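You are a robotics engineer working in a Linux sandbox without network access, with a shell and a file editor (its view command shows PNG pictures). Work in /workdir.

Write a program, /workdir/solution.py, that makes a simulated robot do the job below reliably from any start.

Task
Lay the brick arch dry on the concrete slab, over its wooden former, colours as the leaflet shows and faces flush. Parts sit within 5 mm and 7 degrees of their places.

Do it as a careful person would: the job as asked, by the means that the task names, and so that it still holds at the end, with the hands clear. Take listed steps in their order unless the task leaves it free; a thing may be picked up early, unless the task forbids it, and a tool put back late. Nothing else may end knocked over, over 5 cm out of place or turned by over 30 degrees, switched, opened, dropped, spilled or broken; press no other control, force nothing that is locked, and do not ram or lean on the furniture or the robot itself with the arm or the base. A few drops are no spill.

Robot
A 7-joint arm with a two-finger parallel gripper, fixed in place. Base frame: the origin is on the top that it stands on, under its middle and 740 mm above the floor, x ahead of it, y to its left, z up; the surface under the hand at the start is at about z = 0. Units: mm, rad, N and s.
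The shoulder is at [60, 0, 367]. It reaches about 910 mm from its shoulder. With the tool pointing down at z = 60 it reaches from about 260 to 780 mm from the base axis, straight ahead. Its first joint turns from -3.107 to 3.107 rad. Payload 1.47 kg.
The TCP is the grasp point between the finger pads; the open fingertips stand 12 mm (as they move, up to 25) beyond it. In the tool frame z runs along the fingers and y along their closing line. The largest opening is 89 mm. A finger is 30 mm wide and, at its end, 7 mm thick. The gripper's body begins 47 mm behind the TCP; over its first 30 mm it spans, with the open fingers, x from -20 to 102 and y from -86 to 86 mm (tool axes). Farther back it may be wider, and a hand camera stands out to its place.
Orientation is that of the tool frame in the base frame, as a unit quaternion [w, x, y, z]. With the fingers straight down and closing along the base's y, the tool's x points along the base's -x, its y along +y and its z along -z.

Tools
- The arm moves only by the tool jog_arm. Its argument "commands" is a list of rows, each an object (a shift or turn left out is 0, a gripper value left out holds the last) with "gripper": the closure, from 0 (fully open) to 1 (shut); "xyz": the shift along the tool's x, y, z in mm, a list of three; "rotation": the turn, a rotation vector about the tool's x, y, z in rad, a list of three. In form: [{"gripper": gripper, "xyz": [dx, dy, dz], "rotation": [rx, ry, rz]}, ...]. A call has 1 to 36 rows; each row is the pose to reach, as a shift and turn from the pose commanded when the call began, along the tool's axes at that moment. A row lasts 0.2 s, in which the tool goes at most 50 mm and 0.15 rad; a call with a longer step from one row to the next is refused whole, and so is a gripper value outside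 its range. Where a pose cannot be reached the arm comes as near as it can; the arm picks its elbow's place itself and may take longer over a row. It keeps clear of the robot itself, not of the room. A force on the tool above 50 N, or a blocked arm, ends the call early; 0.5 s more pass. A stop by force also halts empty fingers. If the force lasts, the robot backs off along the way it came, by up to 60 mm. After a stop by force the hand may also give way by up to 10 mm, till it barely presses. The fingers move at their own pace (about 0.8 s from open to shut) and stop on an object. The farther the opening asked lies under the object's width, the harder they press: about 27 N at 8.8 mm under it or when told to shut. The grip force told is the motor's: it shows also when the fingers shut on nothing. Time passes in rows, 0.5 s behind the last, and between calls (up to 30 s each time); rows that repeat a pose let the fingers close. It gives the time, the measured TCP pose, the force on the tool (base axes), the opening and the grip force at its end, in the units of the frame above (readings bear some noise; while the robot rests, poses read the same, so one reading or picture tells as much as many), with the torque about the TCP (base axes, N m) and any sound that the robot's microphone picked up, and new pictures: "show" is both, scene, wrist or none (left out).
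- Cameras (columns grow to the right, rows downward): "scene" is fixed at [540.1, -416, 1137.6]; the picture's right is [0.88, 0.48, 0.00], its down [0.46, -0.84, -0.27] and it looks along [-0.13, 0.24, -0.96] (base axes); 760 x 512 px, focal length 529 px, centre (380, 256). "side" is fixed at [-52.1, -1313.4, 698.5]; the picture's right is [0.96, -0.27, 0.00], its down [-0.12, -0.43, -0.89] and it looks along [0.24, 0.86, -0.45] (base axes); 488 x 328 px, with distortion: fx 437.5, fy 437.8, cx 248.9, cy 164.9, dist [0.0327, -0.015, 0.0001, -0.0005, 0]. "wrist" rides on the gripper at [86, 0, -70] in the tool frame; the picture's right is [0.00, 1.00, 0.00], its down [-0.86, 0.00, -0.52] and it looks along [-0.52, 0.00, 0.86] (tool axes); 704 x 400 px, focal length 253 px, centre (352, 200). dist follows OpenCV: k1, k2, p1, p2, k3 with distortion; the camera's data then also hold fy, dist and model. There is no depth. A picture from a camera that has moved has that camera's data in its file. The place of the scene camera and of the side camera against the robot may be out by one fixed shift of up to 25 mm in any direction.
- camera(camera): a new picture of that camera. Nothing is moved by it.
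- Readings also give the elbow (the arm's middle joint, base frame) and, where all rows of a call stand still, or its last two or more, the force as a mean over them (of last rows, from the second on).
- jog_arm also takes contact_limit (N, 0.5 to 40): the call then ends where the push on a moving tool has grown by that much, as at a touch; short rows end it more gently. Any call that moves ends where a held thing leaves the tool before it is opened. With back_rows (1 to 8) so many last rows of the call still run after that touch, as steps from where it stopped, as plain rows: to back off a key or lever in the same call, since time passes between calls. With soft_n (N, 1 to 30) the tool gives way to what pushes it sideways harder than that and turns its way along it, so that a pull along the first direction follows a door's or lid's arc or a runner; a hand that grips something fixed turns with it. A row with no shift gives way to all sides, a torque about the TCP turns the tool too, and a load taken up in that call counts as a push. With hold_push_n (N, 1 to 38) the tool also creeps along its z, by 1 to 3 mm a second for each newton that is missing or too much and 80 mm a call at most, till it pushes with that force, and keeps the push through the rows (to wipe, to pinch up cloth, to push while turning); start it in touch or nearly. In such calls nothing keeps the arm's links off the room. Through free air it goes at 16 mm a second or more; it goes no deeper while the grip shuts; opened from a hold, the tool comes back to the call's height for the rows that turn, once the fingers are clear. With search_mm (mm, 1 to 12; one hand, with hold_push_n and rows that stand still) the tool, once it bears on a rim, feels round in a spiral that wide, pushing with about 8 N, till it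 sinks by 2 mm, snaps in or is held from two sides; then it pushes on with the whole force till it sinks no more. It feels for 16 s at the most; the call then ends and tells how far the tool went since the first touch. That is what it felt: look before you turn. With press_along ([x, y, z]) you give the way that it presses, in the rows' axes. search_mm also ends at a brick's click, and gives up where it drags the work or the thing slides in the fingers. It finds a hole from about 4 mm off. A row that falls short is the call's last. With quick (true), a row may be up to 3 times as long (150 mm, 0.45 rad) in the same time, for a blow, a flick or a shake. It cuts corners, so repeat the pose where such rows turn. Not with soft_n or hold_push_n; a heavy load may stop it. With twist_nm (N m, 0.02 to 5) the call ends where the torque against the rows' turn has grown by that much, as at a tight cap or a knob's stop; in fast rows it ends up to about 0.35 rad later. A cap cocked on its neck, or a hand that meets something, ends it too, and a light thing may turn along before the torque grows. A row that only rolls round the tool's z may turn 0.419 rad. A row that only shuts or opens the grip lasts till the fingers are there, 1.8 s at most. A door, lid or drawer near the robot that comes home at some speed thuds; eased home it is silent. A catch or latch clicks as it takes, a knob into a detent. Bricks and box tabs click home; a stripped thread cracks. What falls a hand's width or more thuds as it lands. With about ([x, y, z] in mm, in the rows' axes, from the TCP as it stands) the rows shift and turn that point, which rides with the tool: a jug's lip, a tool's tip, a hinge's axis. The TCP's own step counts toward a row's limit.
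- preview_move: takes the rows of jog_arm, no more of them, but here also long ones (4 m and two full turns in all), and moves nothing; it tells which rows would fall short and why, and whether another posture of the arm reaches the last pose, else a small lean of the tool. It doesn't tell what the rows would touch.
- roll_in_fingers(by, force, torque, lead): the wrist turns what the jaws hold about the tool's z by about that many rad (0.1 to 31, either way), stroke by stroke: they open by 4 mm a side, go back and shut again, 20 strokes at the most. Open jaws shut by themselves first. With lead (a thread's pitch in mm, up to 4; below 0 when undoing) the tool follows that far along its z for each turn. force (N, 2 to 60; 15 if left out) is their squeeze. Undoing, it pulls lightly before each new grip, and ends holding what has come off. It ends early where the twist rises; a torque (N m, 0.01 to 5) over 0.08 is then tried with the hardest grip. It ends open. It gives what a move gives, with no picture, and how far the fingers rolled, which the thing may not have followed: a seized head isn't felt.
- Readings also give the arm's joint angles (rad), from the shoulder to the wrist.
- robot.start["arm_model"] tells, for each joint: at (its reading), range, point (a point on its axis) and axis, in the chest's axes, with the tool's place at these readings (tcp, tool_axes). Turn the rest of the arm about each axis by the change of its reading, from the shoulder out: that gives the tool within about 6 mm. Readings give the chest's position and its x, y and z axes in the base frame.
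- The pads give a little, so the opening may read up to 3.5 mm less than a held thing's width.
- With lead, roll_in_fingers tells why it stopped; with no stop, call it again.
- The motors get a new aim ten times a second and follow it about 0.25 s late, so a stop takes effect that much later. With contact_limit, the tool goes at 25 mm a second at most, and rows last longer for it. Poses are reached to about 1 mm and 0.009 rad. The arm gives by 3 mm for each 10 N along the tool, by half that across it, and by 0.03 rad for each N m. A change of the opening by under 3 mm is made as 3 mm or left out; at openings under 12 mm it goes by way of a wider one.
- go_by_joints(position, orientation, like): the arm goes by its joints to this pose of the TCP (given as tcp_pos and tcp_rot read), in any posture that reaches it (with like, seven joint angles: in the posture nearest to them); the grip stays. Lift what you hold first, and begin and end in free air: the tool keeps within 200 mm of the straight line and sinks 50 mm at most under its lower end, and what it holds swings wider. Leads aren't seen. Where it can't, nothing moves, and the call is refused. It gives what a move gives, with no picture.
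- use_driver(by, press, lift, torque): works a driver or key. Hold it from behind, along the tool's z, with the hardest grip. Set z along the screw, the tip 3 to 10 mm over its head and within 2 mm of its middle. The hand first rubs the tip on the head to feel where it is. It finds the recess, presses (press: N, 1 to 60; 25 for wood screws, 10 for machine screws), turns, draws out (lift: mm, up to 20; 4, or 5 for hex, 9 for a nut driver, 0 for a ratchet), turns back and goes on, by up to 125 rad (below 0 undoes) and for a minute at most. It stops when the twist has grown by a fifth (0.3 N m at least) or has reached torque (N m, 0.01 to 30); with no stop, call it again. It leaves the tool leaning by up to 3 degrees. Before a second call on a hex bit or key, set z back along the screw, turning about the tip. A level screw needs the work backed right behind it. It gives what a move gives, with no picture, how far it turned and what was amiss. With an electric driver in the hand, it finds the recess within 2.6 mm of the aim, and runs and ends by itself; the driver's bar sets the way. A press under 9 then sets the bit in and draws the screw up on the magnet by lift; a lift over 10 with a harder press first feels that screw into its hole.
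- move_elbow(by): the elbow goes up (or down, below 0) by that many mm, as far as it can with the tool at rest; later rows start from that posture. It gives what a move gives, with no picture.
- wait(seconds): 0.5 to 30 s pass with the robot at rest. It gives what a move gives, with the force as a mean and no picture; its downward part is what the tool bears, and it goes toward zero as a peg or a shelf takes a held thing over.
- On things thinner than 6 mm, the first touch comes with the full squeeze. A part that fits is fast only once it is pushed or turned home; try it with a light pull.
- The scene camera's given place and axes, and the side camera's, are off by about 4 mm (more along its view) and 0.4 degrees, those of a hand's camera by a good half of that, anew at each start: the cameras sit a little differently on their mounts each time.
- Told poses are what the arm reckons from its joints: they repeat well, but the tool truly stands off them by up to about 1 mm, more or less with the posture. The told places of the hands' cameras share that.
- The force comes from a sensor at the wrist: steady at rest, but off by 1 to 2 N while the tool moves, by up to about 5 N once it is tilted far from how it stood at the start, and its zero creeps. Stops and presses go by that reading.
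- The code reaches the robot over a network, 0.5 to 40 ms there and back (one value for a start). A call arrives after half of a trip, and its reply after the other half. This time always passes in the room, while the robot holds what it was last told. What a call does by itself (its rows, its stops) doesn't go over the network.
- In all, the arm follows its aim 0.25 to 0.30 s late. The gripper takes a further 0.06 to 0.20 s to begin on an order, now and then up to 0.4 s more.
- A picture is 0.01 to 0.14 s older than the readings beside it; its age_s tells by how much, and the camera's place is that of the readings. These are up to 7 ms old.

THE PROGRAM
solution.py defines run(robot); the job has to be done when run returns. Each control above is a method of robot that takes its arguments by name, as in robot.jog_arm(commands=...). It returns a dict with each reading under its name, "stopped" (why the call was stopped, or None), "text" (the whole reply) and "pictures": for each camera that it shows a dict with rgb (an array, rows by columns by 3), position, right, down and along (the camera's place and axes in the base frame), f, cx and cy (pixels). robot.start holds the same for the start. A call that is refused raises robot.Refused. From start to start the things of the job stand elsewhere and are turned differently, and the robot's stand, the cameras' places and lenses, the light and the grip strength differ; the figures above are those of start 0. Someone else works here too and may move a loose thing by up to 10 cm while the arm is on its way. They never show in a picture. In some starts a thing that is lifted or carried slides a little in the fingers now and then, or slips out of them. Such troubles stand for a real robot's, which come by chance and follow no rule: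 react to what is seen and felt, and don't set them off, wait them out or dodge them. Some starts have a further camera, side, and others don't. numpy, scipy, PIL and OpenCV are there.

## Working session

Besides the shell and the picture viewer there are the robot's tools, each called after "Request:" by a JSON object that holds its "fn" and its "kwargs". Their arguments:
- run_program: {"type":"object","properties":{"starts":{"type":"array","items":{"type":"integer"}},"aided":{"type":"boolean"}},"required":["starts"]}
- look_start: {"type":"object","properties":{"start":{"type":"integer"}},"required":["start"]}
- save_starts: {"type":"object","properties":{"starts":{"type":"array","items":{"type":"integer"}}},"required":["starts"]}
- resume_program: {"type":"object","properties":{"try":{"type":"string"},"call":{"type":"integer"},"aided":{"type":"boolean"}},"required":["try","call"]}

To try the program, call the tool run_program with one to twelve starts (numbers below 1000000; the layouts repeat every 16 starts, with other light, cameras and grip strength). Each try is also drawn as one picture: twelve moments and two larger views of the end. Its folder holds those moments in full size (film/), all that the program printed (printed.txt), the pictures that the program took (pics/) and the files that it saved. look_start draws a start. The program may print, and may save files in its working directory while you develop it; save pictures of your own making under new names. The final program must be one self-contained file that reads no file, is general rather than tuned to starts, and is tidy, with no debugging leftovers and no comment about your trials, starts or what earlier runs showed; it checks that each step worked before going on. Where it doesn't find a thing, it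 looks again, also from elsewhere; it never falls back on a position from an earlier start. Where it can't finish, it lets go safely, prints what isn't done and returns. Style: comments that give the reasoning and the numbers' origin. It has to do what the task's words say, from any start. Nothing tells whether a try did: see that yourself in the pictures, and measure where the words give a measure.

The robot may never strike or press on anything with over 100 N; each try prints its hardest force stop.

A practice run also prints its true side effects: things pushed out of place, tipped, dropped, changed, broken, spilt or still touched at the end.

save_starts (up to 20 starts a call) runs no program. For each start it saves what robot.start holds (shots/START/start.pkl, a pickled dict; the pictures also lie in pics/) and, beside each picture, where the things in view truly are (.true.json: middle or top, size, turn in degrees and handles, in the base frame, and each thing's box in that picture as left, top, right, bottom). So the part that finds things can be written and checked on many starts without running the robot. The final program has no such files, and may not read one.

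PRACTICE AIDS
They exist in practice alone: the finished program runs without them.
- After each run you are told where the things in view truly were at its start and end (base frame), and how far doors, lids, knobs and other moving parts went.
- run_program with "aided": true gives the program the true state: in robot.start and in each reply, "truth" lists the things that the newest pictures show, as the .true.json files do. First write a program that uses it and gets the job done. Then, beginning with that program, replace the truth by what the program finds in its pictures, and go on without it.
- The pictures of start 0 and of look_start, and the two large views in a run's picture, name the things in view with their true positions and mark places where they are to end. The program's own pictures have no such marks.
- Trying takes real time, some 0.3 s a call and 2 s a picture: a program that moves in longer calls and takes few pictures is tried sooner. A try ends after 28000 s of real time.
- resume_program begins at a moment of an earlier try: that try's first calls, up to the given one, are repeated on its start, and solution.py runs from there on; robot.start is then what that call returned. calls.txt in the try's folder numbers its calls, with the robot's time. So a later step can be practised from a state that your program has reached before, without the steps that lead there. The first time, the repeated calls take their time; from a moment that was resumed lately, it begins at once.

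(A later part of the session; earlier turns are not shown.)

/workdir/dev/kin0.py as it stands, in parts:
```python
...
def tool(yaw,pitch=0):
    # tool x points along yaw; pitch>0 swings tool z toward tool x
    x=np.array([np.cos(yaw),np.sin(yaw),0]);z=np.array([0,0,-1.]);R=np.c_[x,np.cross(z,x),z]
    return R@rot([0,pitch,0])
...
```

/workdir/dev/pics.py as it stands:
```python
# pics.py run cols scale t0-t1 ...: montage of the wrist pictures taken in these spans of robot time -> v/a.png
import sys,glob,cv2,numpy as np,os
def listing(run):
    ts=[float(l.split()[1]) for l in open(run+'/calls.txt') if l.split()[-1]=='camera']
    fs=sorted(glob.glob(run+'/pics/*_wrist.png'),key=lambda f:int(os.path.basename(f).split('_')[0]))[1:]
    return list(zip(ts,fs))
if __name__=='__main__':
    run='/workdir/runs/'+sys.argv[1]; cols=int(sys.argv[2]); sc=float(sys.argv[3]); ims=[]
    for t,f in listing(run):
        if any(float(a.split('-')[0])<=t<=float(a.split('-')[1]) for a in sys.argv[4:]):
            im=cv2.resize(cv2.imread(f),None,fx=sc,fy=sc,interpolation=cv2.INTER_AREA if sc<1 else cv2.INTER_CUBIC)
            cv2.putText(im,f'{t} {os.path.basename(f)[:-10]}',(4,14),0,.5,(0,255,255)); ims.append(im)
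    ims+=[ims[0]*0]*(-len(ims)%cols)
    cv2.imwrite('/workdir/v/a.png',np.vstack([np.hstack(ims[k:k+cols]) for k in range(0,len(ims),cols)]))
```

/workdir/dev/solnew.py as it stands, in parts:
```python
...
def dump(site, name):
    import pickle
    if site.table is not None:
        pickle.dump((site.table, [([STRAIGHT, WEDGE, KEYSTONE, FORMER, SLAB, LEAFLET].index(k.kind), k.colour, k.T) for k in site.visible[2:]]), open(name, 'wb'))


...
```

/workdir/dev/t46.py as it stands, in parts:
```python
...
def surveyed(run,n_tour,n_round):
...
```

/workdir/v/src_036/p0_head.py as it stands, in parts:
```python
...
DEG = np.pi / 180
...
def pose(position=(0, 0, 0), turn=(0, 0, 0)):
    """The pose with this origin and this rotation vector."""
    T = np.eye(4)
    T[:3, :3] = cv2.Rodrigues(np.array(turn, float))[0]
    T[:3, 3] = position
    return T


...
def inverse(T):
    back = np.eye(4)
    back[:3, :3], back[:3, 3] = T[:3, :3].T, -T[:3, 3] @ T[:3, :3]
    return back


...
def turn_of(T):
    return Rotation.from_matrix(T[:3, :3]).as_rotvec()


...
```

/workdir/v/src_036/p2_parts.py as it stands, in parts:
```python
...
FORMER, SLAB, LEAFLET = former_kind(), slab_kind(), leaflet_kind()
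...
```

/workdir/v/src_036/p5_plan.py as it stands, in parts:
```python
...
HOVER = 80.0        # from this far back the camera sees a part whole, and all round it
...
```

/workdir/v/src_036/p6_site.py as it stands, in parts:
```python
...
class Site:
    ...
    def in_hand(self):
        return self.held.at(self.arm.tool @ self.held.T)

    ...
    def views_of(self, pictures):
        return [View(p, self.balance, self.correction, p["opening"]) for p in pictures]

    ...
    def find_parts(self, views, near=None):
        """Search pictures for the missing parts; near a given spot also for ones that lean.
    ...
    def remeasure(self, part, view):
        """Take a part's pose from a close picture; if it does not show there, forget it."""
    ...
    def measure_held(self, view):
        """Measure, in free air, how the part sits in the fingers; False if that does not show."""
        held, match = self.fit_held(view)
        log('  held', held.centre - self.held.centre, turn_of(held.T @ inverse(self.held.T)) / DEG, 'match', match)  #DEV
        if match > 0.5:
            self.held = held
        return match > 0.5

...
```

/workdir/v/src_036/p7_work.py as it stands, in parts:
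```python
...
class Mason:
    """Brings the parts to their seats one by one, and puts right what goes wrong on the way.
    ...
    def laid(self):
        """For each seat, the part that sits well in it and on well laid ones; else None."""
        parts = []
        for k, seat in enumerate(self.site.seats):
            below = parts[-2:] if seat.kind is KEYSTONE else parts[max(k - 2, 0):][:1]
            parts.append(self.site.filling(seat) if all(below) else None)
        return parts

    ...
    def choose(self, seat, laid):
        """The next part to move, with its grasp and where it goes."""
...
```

```bash
cd /workdir; cat src/p0_head.py src/p1_arm.py src/p2_parts.py
```

```text
"""Lay a dry brick arch on the slab, over its wooden former.

The wrist camera tours the table, and the kit's shapes are matched to its pictures. The parts then
go to their seats in the leaflet's order. Each is measured before it is gripped, in the fingers and
after it is let go; what has been moved, has slipped out or sits badly is found and laid again.

Units are mm, rad and N. A pose is a 4 x 4 matrix, in the base frame unless said otherwise.
"""
import contextlib
import copy
import functools
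import itertools

import cv2
import numpy as np
from scipy.spatial import ConvexHull
from scipy.spatial.transform import Rotation

DEG = np.pi / 180
X, Y, Z = np.eye(3)


# ---------------------------------------------------------------------------------------------
# Poses and solids
# ---------------------------------------------------------------------------------------------

def pose(position=(0, 0, 0), turn=(0, 0, 0)):
    """The pose with this origin and this rotation vector."""
    T = np.eye(4)
    T[:3, :3] = cv2.Rodrigues(np.array(turn, float))[0]
    T[:3, 3] = position
    return T


def frame(origin, x, y, z):
    """The pose with these axes, which rounding may have left a little out of square."""
    left, _, right = np.linalg.svd(np.column_stack([x, y, z]))
    T = np.eye(4)
    T[:3, :3], T[:3, 3] = left @ right, origin
    return T


def inverse(T):
    back = np.eye(4)
    back[:3, :3], back[:3, 3] = T[:3, :3].T, -T[:3, 3] @ T[:3, :3]
    return back


def place(T, points):
    return np.asarray(points, float) @ T[:3, :3].T + T[:3, 3]


def shifted(T, shift):
    """T moved along the base's axes."""
    return pose(shift) @ T


def turn_of(T):
    return Rotation.from_matrix(T[:3, :3]).as_rotvec()


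def apart(A, B):
    """Distance and angle between two poses."""
    cosine = (np.sum(A[:3, :3] * B[:3, :3]) - 1) / 2
    return np.linalg.norm(A[:3, 3] - B[:3, 3]), np.arccos(np.clip(cosine, -1, 1))


def unit(v):
    return v / (np.linalg.norm(v, axis=-1, keepdims=True) + 1e-12)


class Prism:
    """A convex outline in x and z, drawn out along y from y0 to y1."""

    def __init__(self, outline, y0, y1):
        outline = np.array(outline, float)
        self.outline = outline = outline[ConvexHull(outline).vertices]
        n = len(outline)
        self.corners = np.array([(x, y, z) for y in (y0, y1) for x, z in outline])
        step = unit(np.roll(outline, -1, 0) - outline)
        self.normals = np.vstack([np.c_[step[:, 1], np.zeros(n), -step[:, 0]], -Y, Y])
        self.offsets = (self.corners @ self.normals.T).max(0)
        # Each edge: its two corners, then its two faces.
        self.edges = np.array([edge for i in range(n) for edge in (
            (i, (i + 1) % n, i, n), (n + (i + 1) % n, n + i, i, n + 1),
            (n + i, i, i, (i - 1) % n))])
        self.middle = self.corners.mean(0)
        self.radius = np.linalg.norm(self.corners - self.middle, axis=1).max()

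    def distance(self, points):
        """Distance from the nearest face's plane: below 0 inside, never above the true one."""
        return (points @ self.normals.T - self.offsets).max(-1)

    def hides(self, eye, points, grow):
        """Which points lie behind this solid, grown by so many mm, as seen from the eye."""
        room = self.offsets + grow - self.normals @ eye
        rate = (points - eye) @ self.normals.T
        at = room / np.where(abs(rate) < 1e-9, 1e-9, rate)
        enter = np.where(rate < -1e-9, at, 0).max(1)
        leave = np.where(rate >= -1e-9, at, 1).min(1)
        return np.maximum(enter, 0) < np.minimum(leave, 1)

    def skin(self, spacing):
        """Points on all faces, edges and corners."""
        def line(a, b):
            return np.linspace(a, b, int(np.ceil(np.linalg.norm(b - a) / spacing)) + 1)
        y0, y1 = self.corners[[0, -1], 1]
        rim = np.vstack([line(a, b)[:-1]
                         for a, b in zip(self.outline, np.roll(self.outline, -1, 0))])
        grid = np.array(list(itertools.product(*map(line, rim.min(0), rim.max(0)))))
        grid = grid[(grid @ self.normals[:-2, ::2].T - self.offsets[:-2]).max(1) < -1]
        return np.array([(x, y, z) for y in line(y0, y1) for x, z in rim]
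                        + [(x, y, z) for y in (y0, y1) for x, z in grid])


def box(x0, x1, y0, y1, z0, z1):
    return Prism([(x0, z0), (x1, z0), (x1, z1), (x0, z1)], y0, y1)


# ---------------------------------------------------------------------------------------------
# The arm and the hand
# ---------------------------------------------------------------------------------------------

# The links follow from robot.start["arm_model"] with all joints turned back to zero.
SHOULDER = np.array([60.0, 0.0, 367.0])
UPPER_ARM = np.array([52.5, 0.0, 293.0])
FOREARM = np.array([-77.5, 0.0, 342.5])
WRIST_OFFSET, WRIST_TO_TCP = 76.0, 246.8
# Well inside the told ranges; joint 4 also keeps the arm from being quite stretched.
JOINT_LOW = np.array([-2.9, -1.9, -2.9, 0.7, -1.8, -1.5, -2.95])
JOINT_HIGH = np.array([2.9, 1.9, 2.9, 3.08, 1.8, 2.9, 2.95])
# The wrist camera's told place and axes in the tool frame.
MOUNT = frame([85.7, 0.0, -70.4], Y, [-0.8558, 0, -0.5173], [-0.5173, 0, 0.8558])
FULL_OPENING = 88.9


def links(q):
    """The tool's pose, and the places of the elbow and the wrist, at these joint angles."""
    T = pose(SHOULDER, Z * q[0]) @ pose(turn=Y * q[1]) @ pose(turn=Z * q[2])
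    elbow = T @ pose(UPPER_ARM, Y * q[3])
    wrist = elbow @ pose(FOREARM, Z * q[4]) @ pose(turn=Y * q[5])
    tool = wrist @ pose([-WRIST_OFFSET, 0, WRIST_TO_TCP], Z * (q[6] + np.pi))
    return tool, elbow[:3, 3], wrist[:3, 3]


def joints_for(tool):
    """The joint angles for a tool pose with the elbow upright (joint 3 at 0); None if none fit.

    Each angle of joint 7 fixes the wrist's place, and with it the whole arm. The right angle is
    the one at which joint 6's axis stands square to the forearm.
    """
    x, y, z = tool[:3, :3].T
    upper, fore = np.linalg.norm(UPPER_ARM), np.linalg.norm(FOREARM)
    upper_lean, fore_lean = (np.arctan2(v[0], v[2]) for v in (UPPER_ARM, FOREARM))
    q7 = np.linspace(JOINT_LOW[6], JOINT_HIGH[6], 90)
    c, s = np.cos(q7)[:, None], np.sin(q7)[:, None]
    back, axis6 = s * y - c * x, -s * x - c * y
    wrist = tool[:3, 3] - WRIST_TO_TCP * z + WRIST_OFFSET * back - SHOULDER
    q1, out = np.arctan2(wrist[:, 1], wrist[:, 0]), np.hypot(wrist[:, 0], wrist[:, 1])
    bend = np.arccos(np.clip(((wrist ** 2).sum(1) - upper ** 2 - fore ** 2) / (2 * upper * fore),
                             -1, 1))
    q2 = (np.arctan2(out, wrist[:, 2]) - upper_lean
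          - np.arctan2(fore * np.sin(bend), upper + fore * np.cos(bend)))
    q4 = bend + upper_lean - fore_lean
    axis4 = np.c_[-np.sin(q1), np.cos(q1), 0 * q1]
    axis5 = np.sin(q2 + q4)[:, None] * np.cross(axis4, Z) + np.cos(q2 + q4)[:, None] * Z
    q5 = np.arctan2((np.cross(axis4, axis6) * axis5).sum(1), (axis4 * axis6).sum(1))
    q6 = np.arctan2(-(axis5 * back).sum(1), axis5 @ z)
    q, skew = np.c_[q1, q2, 0 * q1, q4, q5, q6, q7], (axis5 * axis6).sum(1)
    fits = ((q >= JOINT_LOW) & (q <= JOINT_HIGH)).all(1)
    k = np.flatnonzero(fits[:-1] & fits[1:] & (skew[:-1] * skew[1:] <= 0))
    found = q[k] + (q[k + 1] - q[k]) * (skew[k] / (skew[k] - skew[k + 1] + 1e-12))[:, None]
    return min(found, key=lambda joints: abs(joints[4]), default=None)


def hand_down(position, heading, lean=0.0):
    """Fingers down, the camera's side toward heading, the tips swung that way by lean."""
    return pose(position, Z * heading) @ pose(turn=X * np.pi) @ pose(turn=Y * lean)


def aimed_at(point, distance, heading, lean):
    """The tool pose from which the wrist camera looks at the point."""
    tool = hand_down([0, 0, 0], heading, lean)
    return shifted(tool, point - place(tool @ MOUNT, Z * distance))


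# ---------------------------------------------------------------------------------------------
# The parts and the arch
# ---------------------------------------------------------------------------------------------

TABLE, GREY, BEIGE, RED, UNSEEN = range(5)
COLOUR_NAMES = {GREY: "grey", BEIGE: "beige", RED: "red"}


class Kind:
    """A shape, with the ways it may rest and the half turns that leave it the same.

    The solids are what pictures are matched with; bulk only hides things and is in the way.
    Leanings are further ways to be found lying, in which it is never set down. Each hold is a
    solid, a point in it and the axis along which the fingers may close there.
    """

    def __init__(self, name, solids, downs=(), half_turns=(Z,), bulk=(), lines=(), centre=None,
                 holds=None, leanings=()):
        self.name, self.solids, self.lines = name, solids, lines
        self.holds = holds or [(solids[0], solids[0].middle, axis) for axis in (X, Y, Z)]
        self.body = [*solids, *bulk]
        self.corners = np.vstack([s.corners for s in solids])
        self.centre = solids[0].middle if centre is None else np.array(centre, float)
        self.radius = np.linalg.norm(self.corners - self.centre, axis=1).max()
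        self.extent = max(np.linalg.norm(s.corners - self.centre, axis=1).max() for s in self.body)
        self.symmetries = [np.eye(4)] + [pose(turn=axis * np.pi) for axis in half_turns]
        self.stances = [self.resting_on(unit(np.array(down, float))) for down in downs]
        self.leanings = [self.resting_on(unit(np.array(down, float))) for down in leanings]

    def skin(self):
        return np.vstack([solid.skin(10) for solid in self.solids])

    def resting_on(self, down):
        """The pose with that direction downward, on z = 0, with the centre over the origin."""
        axis = np.cross(down, -Z)
        T = pose(turn=(unit(axis) if axis.any() else Y) * np.arccos(-down[2]))
        return shifted(T, -np.r_[place(T, self.centre)[:2], place(T, self.corners)[:, 2].min()])


class Thing:
    def __init__(self, kind, colour, T):
        self.kind, self.colour, self.T = kind, colour, T

    def __str__(self):
        return self.kind.name if self.kind is FORMER else (
            f"{COLOUR_NAMES[self.colour]} {self.kind.name}")

    @property
    def centre(self):
        return place(self.T, self.kind.centre)

    def at(self, T):
        return Thing(self.kind, self.colour, T)

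    def distance(self, points):
        local = place(inverse(self.T), points)
        return np.min([s.distance(local) for s in self.kind.body], 0)

    def hides(self, eye, points, grow):
        back = inverse(self.T)
        eye, points = place(back, eye), place(back, points)
        return np.any([s.hides(eye, points, grow) for s in self.kind.body], 0)

    def settled(self, floor=0.0):
        """The thing in the nearest of its stances, on a floor of that height."""
        stance = max((stance @ S for S in self.kind.symmetries for stance in self.kind.stances),
                     key=lambda stance: stance[2, :3] @ self.T[2, :3])
        yaw = (self.T[:3, :3] @ stance[:3, :3].T)[:2, :2]
        heading = np.arctan2(yaw[1, 0] - yaw[0, 1], np.trace(yaw))
        return self.at(pose([*self.centre[:2], floor], Z * heading) @ stance)

    def error_to(self, goal):
        """How far it is off the goal, in mm and rad, whichever way round it lies."""
        turn = min(apart(self.T @ S, goal)[1] for S in self.kind.symmetries)
        return np.array([np.linalg.norm(self.centre - place(goal, self.kind.centre)), turn])


# Sizes of the kit, measured in pictures. Nine wedges of 20 degrees make a half ring, 85 mm in
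# radius to their inner faces, on two piers of three straight bricks.
HALF_WEDGE = 10 * DEG
INNER_RADIUS, WEDGE_LENGTH, KEY_LENGTH, COURSE, DEPTH = 85.0, 66.0, 84.0, 30.0, 50.0
SPRINGING = 3 * COURSE
PIER_MIDDLE = 120.3
SLAB_THICKNESS = 20.0


def wedge_kind(name, length):
    """A wedge: z runs from its narrow end to its wide one, y through the arch."""
    narrow, wide = np.tan(HALF_WEDGE) * (INNER_RADIUS + np.array([0, length])) - 0.1
    outline = [(side * x, z * length / 2) for side in (1, -1) for x, z in ((narrow, -1), (wide, 1))]
    flank = (np.cos(HALF_WEDGE), 0, -np.sin(HALF_WEDGE))
    return Kind(name, [Prism(outline, -DEPTH / 2, DEPTH / 2)], downs=[-Z, flank, Z, Y],
                centre=(0, 0, length / 6 * (wide - narrow) / (wide + narrow)))


def former_kind():
    """A half disc of nine facets on two legs; the origin is between the feet."""
    angles = 2 * HALF_WEDGE * np.arange(10)
    disc = Prism(np.c_[86.0 * np.cos(angles), SPRINGING + 86.0 * np.sin(angles)], -22, 22)
    legs = [box(x - 15, x + 15, -22, 22, 0, SPRINGING) for x in (-54, 54)]
    facets = [np.array([np.cos(a), 0, np.sin(a)]) for a in angles[1:] - HALF_WEDGE]
    holds = [(disc, SPRINGING * Z + 58 * facet, Y) for facet in facets]
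    holds += [(leg, (leg.middle[0], 0, z), X) for leg in legs for z in (45, 60)]
    # It may have fallen on something, with its crown or its feet raised, or rolled on to a facet.
    fallen = [(0, np.sin(a * DEG), -np.cos(a * DEG)) for a in (58, 73, 106)] + facets[:5]
    return Kind("wooden former", [disc, *legs], downs=[-Z, Y], leanings=fallen,
                centre=(0, 0, 103), holds=holds)


def slab_kind():
    """The origin is the middle of the top, on which a line is drawn round each pier's place."""
    lines = []
    for side in (1, -1):
        c = [(side * (PIER_MIDDLE + x), y, 0) for x, y in
             ((-34.6, -25.5), (34.6, -25.5), (34.6, 25.5), (-34.6, 25.5))]
        lines += zip(c, c[1:] + c[:1])
    sockets = [box(x - 20, x + 20, -27, 27, 0, 17) for x in (-54, 54)]
    lugs = box(-204, 204, -13, 13, -SLAB_THICKNESS, -11)
    return Kind("slab", [box(-180, 180, -60, 60, -SLAB_THICKNESS, 0)], downs=[-Z],
                bulk=[*sockets, lugs], lines=np.array(lines))


def leaflet_kind():
    """A board of 420 by 300 mm that leans back by 30 degrees, toward +x, on a ribbed foot."""
    board = Prism([(0, 5.6), (152.7, 263.8), (155.3, 262.3), (2.6, 4.1)], -210, 210)
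    foot = Prism([(0, 0), (150, 255), (195, 0)], -210, 210)
    kind = Kind("leaflet", [board], half_turns=(), bulk=[foot], centre=(30, 0, 50))
    kind.stances = [pose([-30, 0, 0])]
    return kind


STRAIGHT = Kind("straight brick", [box(-34, 34, -DEPTH / 2, DEPTH / 2, -COURSE / 2, COURSE / 2)],
                downs=[-Z, Y, X], half_turns=(X, Y, Z))
WEDGE = wedge_kind("wedge brick", WEDGE_LENGTH)
KEYSTONE = wedge_kind("keystone", KEY_LENGTH)
FORMER, SLAB, LEAFLET = former_kind(), slab_kind(), leaflet_kind()
SLAB_WITH_FORMER = Kind("slab", SLAB.solids + FORMER.solids, bulk=SLAB.body[1:], lines=SLAB.lines)
PART_KINDS = [STRAIGHT, WEDGE, KEYSTONE, FORMER]
SORTS = [(BEIGE, [FORMER]), (RED, [STRAIGHT, WEDGE]), (BEIGE, [STRAIGHT, WEDGE]),
         (GREY, [KEYSTONE])]

# The robot's own plate with its turntable, the flange and its plugs; its column and its mast.
STAND = Thing(Kind("stand", [box(-138, 138, -131, 216, 66, 101)], bulk=[
    box(-125, 125, -52, 52, 0, 66), box(-52, 52, -125, 125, 0, 66), box(-90, 90, -90, 90, 0, 66),
    box(-5, 125, -65, 65, 101, 112), box(-40, 10, -30, 30, 101, 150)]), GREY, np.eye(4))
COLUMN = Thing(Kind("column", [
    box(8, 112, -52, 52, 112, 430), box(-130, -66, 128, 192, 101, 1200)]), GREY, np.eye(4))

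# The leaflet's steps 3 to 9, two bricks each, from the slab upward.
COURSE_COLOURS = [RED, BEIGE, RED, BEIGE, RED, BEIGE, RED]

# The task allows 5 mm and 7 degrees; the rest is left for the camera's error.
GOOD_FIT = np.array([3.8, 5.5 * DEG])


class Seat(Thing):
    """Where a part is to end, and the way by which it leaves there without rubbing."""

    def __init__(self, kind, colour, T, way_out):
        super().__init__(kind, colour, T)
        self.way_out = unit(np.array(way_out, float))

    def suits(self, part):
        return part.kind is self.kind and part.colour == self.colour


def arch_seats(slab):
    """The seats in the leaflet's order: the former, both sides course by course, the keystone."""
    def ring(angle, length):
        return pose(Z * SPRINGING, Y * (np.pi / 2 - angle)) @ pose(Z * (INNER_RADIUS + length / 2))

    seats = [Seat(FORMER, BEIGE, slab, Z)]
    for course, colour in enumerate(COURSE_COLOURS):
        for half in (slab, slab @ pose(turn=Z * np.pi)):
            if course < 3:      # slightly from outside, past the former's widest point
                T = half @ pose([PIER_MIDDLE, 0, COURSE * (course + 0.5)])
                seats.append(Seat(STRAIGHT, colour, T, T[:3, :3] @ (0.3, 0, 1)))
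            else:               # between the former and the brick below
                T = half @ ring((2 * course - 5) * HALF_WEDGE, WEDGE_LENGTH)
                seats.append(Seat(WEDGE, colour, T, T[:3, :3] @ (-1, 0, 0.8)))
    return seats + [Seat(KEYSTONE, GREY, slab @ ring(np.pi / 2, KEY_LENGTH), Z)]


def hand_at(tool, opening):
    """The gripper as a thing, from the told measures and from pictures of it.

    First come the two fingers and their links, which are 55 mm long, so that the tips advance as
    they close; then the body, the camera on its bracket, and the block across from the camera.
    """
    half, tip = opening / 2, fingertip(opening)
    blade = np.array([(0, 0), (7, 0), (15, -10), (16, -50), (0, -50)]) + (half, tip)
    link = [*np.array([(2, -41), (15, -41)]) + (half, tip), (54 + 0.72 * half, -44),
            (54 + 0.72 * half, -62), (52, -90), (14, -90), (14, -74)]
    solids = [Prism(np.array(outline) * [side, 1], -width, width)
              for outline, width in ((blade, 15), (link, 19)) for side in (1, -1)]
    solids += [box(-53, 53, -23, 23, -80, -45), box(-53, 53, -36, 36, -150, -80),
               box(-15, 15, -108, -72, -100, -58), box(-8, 8, -90, -36, -126, -88),
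               box(-15, 15, 36, 57, -118, -81)]
    # Prisms are drawn out along y, so this frame's x is the closing line.
    return Thing(Kind("hand", solids), GREY, tool @ pose(turn=Z * np.pi / 2))


def fingertip(opening):
    """How far the fingertips stand beyond the TCP: 12 mm when open, 25 mm at most."""
    return np.sqrt(55.0 ** 2 - (35.5 - (FULL_OPENING - opening) / 2) ** 2) - 30.0
```

```bash
cd /workdir; cat src/p4_motion.py; cat dev/t32.py | head -30; awk '$NF=="camera"{printf "%s ",$2}' runs/036_start1450/calls.txt
```

```text
# ---------------------------------------------------------------------------------------------
# Moving
# ---------------------------------------------------------------------------------------------

def straight(A, B, step=30.0):
    """Rows from A to B along a straight line, starting and ending slowly.

    A cosine's fastest part is pi / 2 times its mean. It stays below step mm and 0.135 rad a row,
    inside the 50 mm and 0.15 rad that jog_arm allows.
    """
    distance, angle = apart(A, B)
    rows = int(np.ceil(np.pi / 2 * max(distance / step, angle / 0.135, 0.5)))
    turn, shift = turn_of(inverse(A) @ B), B[:3, 3] - A[:3, 3]
    return [shifted(A @ pose(turn=turn * share), shift * share)
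            for share in (1 - np.cos(np.pi * np.arange(1, rows + 1) / rows)) / 2]


def joint_steps(first, last):
    """Even steps between two postures; the weights keep each under 40 mm and 0.125 rad."""
    return np.linspace(first, last, int(abs(last - first) @ [25, 25, 25, 20, 9, 10, 8]) + 2)


def thinned(items, count):
    """At most that many of the items, evenly picked, the first and the last among them."""
    return [items[round(k)] for k in np.linspace(0, len(items) - 1, min(len(items), count))]


class Arm:
    """The robot's controls, in poses of the base frame."""

    def __init__(self, robot):
        self.robot = robot
        self.set_opening(FULL_OPENING)
        self.read(robot.start)
        self.aim = self.tool

    def read(self, reply):
        w, x, y, z = reply["tcp_rot"]
        self.tool = pose(reply["tcp_pos"], Rotation.from_quat([x, y, z, w]).as_rotvec())
        self.force = np.array(reply["force"], float)
        self.opening = reply["grip_width"]
        self.joints = np.array(reply["joint angles"], float)
        self.stopped = reply["stopped"]
        self.elbow = np.array(reply["elbow"], float)  #DEV
        self.time = reply["t"]  #DEV

    def rows(self, poses):
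        steps = [inverse(self.aim) @ T for T in poses]
        return [{"gripper": self.closure, "xyz": T[:3, 3].tolist(), "rotation": turn_of(T).tolist()}
                for T in steps]

    def follow(self, poses, **options):
        """Run through the poses; False if the arm was stopped or fell short."""
        for first in range(0, len(poses), 36):
            batch = poses[first:first + 36]
            self.read(self.robot.jog_arm(commands=self.rows(batch), **options))
            log('    jog', self.time, len(batch), self.tool[:3, 3], 'err', self.tool[:3, 3] - batch[-1][:3, 3], apart(self.tool, batch[-1])[1] * 1000, 'F', self.force, 'w', self.opening, 'elb', None if joints_for(self.tool) is None else round(np.linalg.norm(links(joints_for(self.tool))[1] - self.elbow)), self.stopped or '')  #DEV
            if not self.arrived(batch[-1]):
                return False
        return True

    def arrived(self, goal):
        """Whether a move ended at its goal; also notes the pose that the next one starts from.

        That pose is not told and shifts at each stop, so half of what the arm ends off its goal
        is put down to that. At some 8 times the told accuracy it has truly fallen short.
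        """
        distance, angle = apart(self.tool, goal)
        there = not self.stopped and distance < 8 and angle < 0.06
        off = inverse(goal) @ self.tool
        self.aim = goal @ pose(off[:3, 3] / 2, turn_of(off) / 2) if there else self.tool
        return there

    def swing(self, joints):
        """Turn the joints evenly to these angles; False if the arm did not get there.

        Long jogs would let the elbow wander. Hops of 0.9 rad at most keep the hand well within
        the 200 mm round the straight line that go_by_joints allows, so it needs no detour.
        """
        hops = int(abs(joints - self.joints)[:6].max() / 0.9) + 1
        for hop in np.linspace(self.joints, joints, hops + 1)[1:]:
            goal = links(hop)[0]
            x, y, z, w = Rotation.from_matrix(goal[:3, :3]).as_quat()
            try:
                self.read(self.robot.go_by_joints(position=goal[:3, 3].tolist(),
                                                  orientation=[w, x, y, z], like=hop.tolist()))
            except self.robot.Refused:
                log('  REFUSED', self.joints, hop)  #DEV
                # The same way for the hand, with the posture left to the arm.
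                return self.follow([links(q)[0] for q in joint_steps(self.joints, joints)])
            log('    jog swing', self.time, self.tool[:3, 3], 'err', self.tool[:3, 3] - goal[:3, 3], apart(self.tool, goal)[1] * 1000, 'jerr', abs(self.joints - hop).max(), 'w', self.opening, self.stopped or '')  #DEV
            if not self.arrived(goal):
                return False
        return True

    def can_follow(self, poses):
        """Whether the arm's own control finds all these poses in reach, one after the other."""
        reply = self.robot.preview_move(commands=self.rows(poses))
        if "short" in reply["text"]: log('  preview', self.joints, reply["text"][:400])  #DEV
        return "short" not in reply["text"]

    def line(self, goal, step=30.0, **options):
        distance, angle = apart(self.aim, goal)
        if distance < 0.5 and angle < 0.005:
            return True
        return self.follow([*straight(self.aim, goal, step), goal], **options)

    def set_opening(self, opening):
        """Ask for this opening from the next row on; the table is the gripper's own curve."""
        self.wanted = opening
        self.closure = float(np.interp(opening, [0, 36, 52.8, 70.7, 88.8], [1, 0.6, 0.4, 0.2, 0]))

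    def grip(self, opening):
        self.set_opening(opening)
        return self.follow([self.aim])

    def picture(self):
        return dict(self.robot.camera(camera="wrist")["pictures"]["wrist"], opening=self.opening)
# top views of the 16 layouts with the planned carries (offline); usage: t32.py module first last
import sys,importlib,pickle,numpy as np,cv2,time
sys.path.insert(0,'/workdir/dev'); S=importlib.import_module(sys.argv[1]); S.log=lambda *a:None
globals().update({k:v for k,v in vars(S).items() if not k.startswith('__')})
RUNS={0: '025_start912', 1: '025_start913', 2: '025_start914', 3: '025_start915', 4: '021_start708', 5: '021_start709', 10: '021_start714', 11: '019_start619', 12: '025_start908', 13: '021_start717', 14: '019_start622', 15: '021_start719', 6: '019_start614', 7: '021_start711', 8: '025_start904', 9: '015_start217'}
KINDS=[STRAIGHT,WEDGE,KEYSTONE,FORMER,SLAB,LEAFLET]
COSTS=[]
def world(run):
    table,w=pickle.load(open('/workdir/runs/'+run+'/world.pkl','rb'))
    things=[Thing(KINDS[k],c,T) for k,c,T in w]
    site=Site(None); site.table=table; site.wall=wall_behind(table)
    site.slab=[t for t in things if t.kind is SLAB][0]; site.seats=arch_seats(site.slab.T)
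    site.fixtures+=[t for t in things if t.kind in KINDS[4:]]; site.parts=[t for t in things if t.kind in KINDS[:4]]
    return site
def moves(k):
    "the planned moves of a layout, cached: (things, part, grasp, end) as plain arrays"
    f=f'/workdir/v/moves{k}.pkl'
    try: return pickle.load(open(f,'rb'))
    except FileNotFoundError: pass
    site=world(RUNS[k]); m=Mason(None,site); out=[]
    for _ in range(40):
        laid=m.laid()
        if all(laid): break
        part,(c,g,end)=m.choose(site.seats[laid.index(None)],laid)
        rest=[t for t in site.obstacles if t is not part]
        start=shifted(g.on(part),way_off(part)[-1]); goal=offered(end)@g.T
        if not route(start,None,goal,g.width,part.at(inverse(g.T)),rest,site.table): m.barred.append(g.on(part)); continue
        COSTS.append(round(float(c),1)); out.append(([(KINDS.index(t.kind),t.colour,t.T) for t in rest if t.kind in KINDS],KINDS.index(part.kind),inverse(g.T),g.width,start,goal))
        m.barred.clear(); part.T=end.T if site.on_slab(end) else part.at(end.T).settled().T
    pickle.dump((site.table,out),open(f,'wb')); return site.table,out
7.4 11.2 15.5 21.1 25.6 30.6 31.9 34.0 37.8 39.2 40.4 44.2 47.2 53.8 56.9 60.5 64.0 68.4 111.2 121.7 138.4 145.2 165.0 176.9 185.9 187.5 190.7 193.7 195.0 198.7 210.7 229.8 233.6 237.5 241.5 244.3 249.1 251.5 254.3 259.6 272.8 286.7 288.3 291.4 294.5 296.4 300.9 306.9 310.1 313.7 317.3 323.4 333.1 335.2 338.6 344.3 349.6 352.8 354.1 356.2 358.6 360.8 363.7 367.5 375.8 377.4 381.4 385.4 387.1 394.4 396.4 399.7 403.8 409.0 410.4 414.2 415.7 418.0 421.9 425.6 427.1 431.5 433.2 437.1 441.0 442.7 449.7 452.3 457.9 463.4 466.8 468.0 469.2 471.4 473.7 477.0 482.4 483.6 
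```

```bash
cd /workdir; cat > dev/t48.py <<'E'
import sys; sys.path.insert(0,'/workdir/dev'); from t46 import *
np.set_printoptions(precision=1,suppress=True)
site,at=surveyed('036_start1450',13,5); print('slab',site.slab.T[:3,3],turn_of(site.slab.T))
L=listing('/workdir/runs/036_start1450'); views=site.views_of([pic(f,88.8) for t,f in L[:18]])
site.find_parts(views); S.log=print
part=[p for p in site.parts if p.kind is FORMER][0]; print(part.centre,turn_of(part.T)/DEG)
m=Mason(None,site); p,(c,g,end)=m.choose(site.seats[0],m.laid()); print(str(p),c,g.T,end.centre)
for t in (111.2,121.7):
    v=at(t,70); print(t,'tool in part',(inverse(part.T)@v.tool)[:3,3], (inverse(part.T)@v.tool)[:3,2])
    site.remeasure(part,v)
v=at(121.7,70); tool=v.tool@pose(Z*HOVER); print('grasp in part',inverse(part.T)@tool)
site.parts.remove(part); site.held=part.at(inverse(tool)@part.T)
class A: pass
site.arm=A()
import pickle; pickle.dump(0,open('/tmp/x','wb'))
for t in (138.4,145.2,165.0,176.9):
    v=at(t,43); site.arm.tool=v.tool; print(t,'tool',v.tool[:3,3],v.tool[:3,2]); site.measure_held(v); print('   in slab',(inverse(site.slab.T)@site.in_hand.T)[:3,3],turn_of(inverse(site.slab.T)@site.in_hand.T)/DEG)
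E
time python3 dev/t48.py solnew; python3 dev/pics.py 036_start1450 3 0.8 160-180 200-260
```

```text
slab [363.3 -67.4  21.7] [-0.   0.  -2.4]
[  83.5 -223.4  103.7] [-0.   0.  37.5]
wooden former 0.22631181000446748 [[  1.    0.    0.   -7. ]
 [  0.   -1.    0.    0. ]
 [  0.    0.   -1.  160.9]
 [  0.    0.    0.    1. ]] [363.4 -67.4 124.7]
111.2 tool in part [ -8.4  -0.  241. ] [-0. -0. -1.]
  refit wooden former [  84.3 -222.5  103.2] moved [ 0.8  0.9 -0.4] 0.17072442018911402 match 0.9666666666666667 True
121.7 tool in part [-13.6   0.2 238.3] [-0.  0. -1.]
  refit wooden former [  83.3 -224.   103.2] moved [-1.  -1.5 -0.1] 0.08107282601382512 match 0.9695121951219512 True
grasp in part [[  1.    0.   -0.  -12. ]
 [  0.   -1.    0.    0.9]
 [ -0.   -0.   -1.  158.3]
 [  0.    0.    0.    1. ]]
138.4 tool [411.4 -91.2 259.1] [-0. -0. -1.]
  held [ 1.3 -0.8 -1. ] [-0.1 -0.  -0. ] match 0.8823553719008265
   in slab [-29.6  50.6  80.1] [ -0.3   0.  180. ]
145.2 tool [362.6 -79.3 246.2] [-0. -0. -1.]
  held [-0.6  0.2 20.7] [-0.1 -2.1 -0. ] match 0.9558823529411765
   in slab [ 0.8  8.  46.5] [ -3.6  -0.2 179.9]
165.0 tool [-142.  -360.9  282.7] [ 0. -0. -1.]
  held [ 0.1  0.  -0. ] [-0.  -0.  -0.1] match 0.975609756097561
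   in slab [ 572.4 -136.7   82.8] [ 0.1 -0.2 62.4]
176.9 tool [-144.3 -358.5  260.7] [ 0. -0. -1.]
  held [ 3.4 -0.2 81.9] [ 0.1 -5.4 -0. ] match 0.9673202614379085
   in slab [ 570.2 -142.4  -20.5] [-2.8  4.8 61.9]
real	0m32.311s
user	0m39.138s
sys	0m0.682s
```

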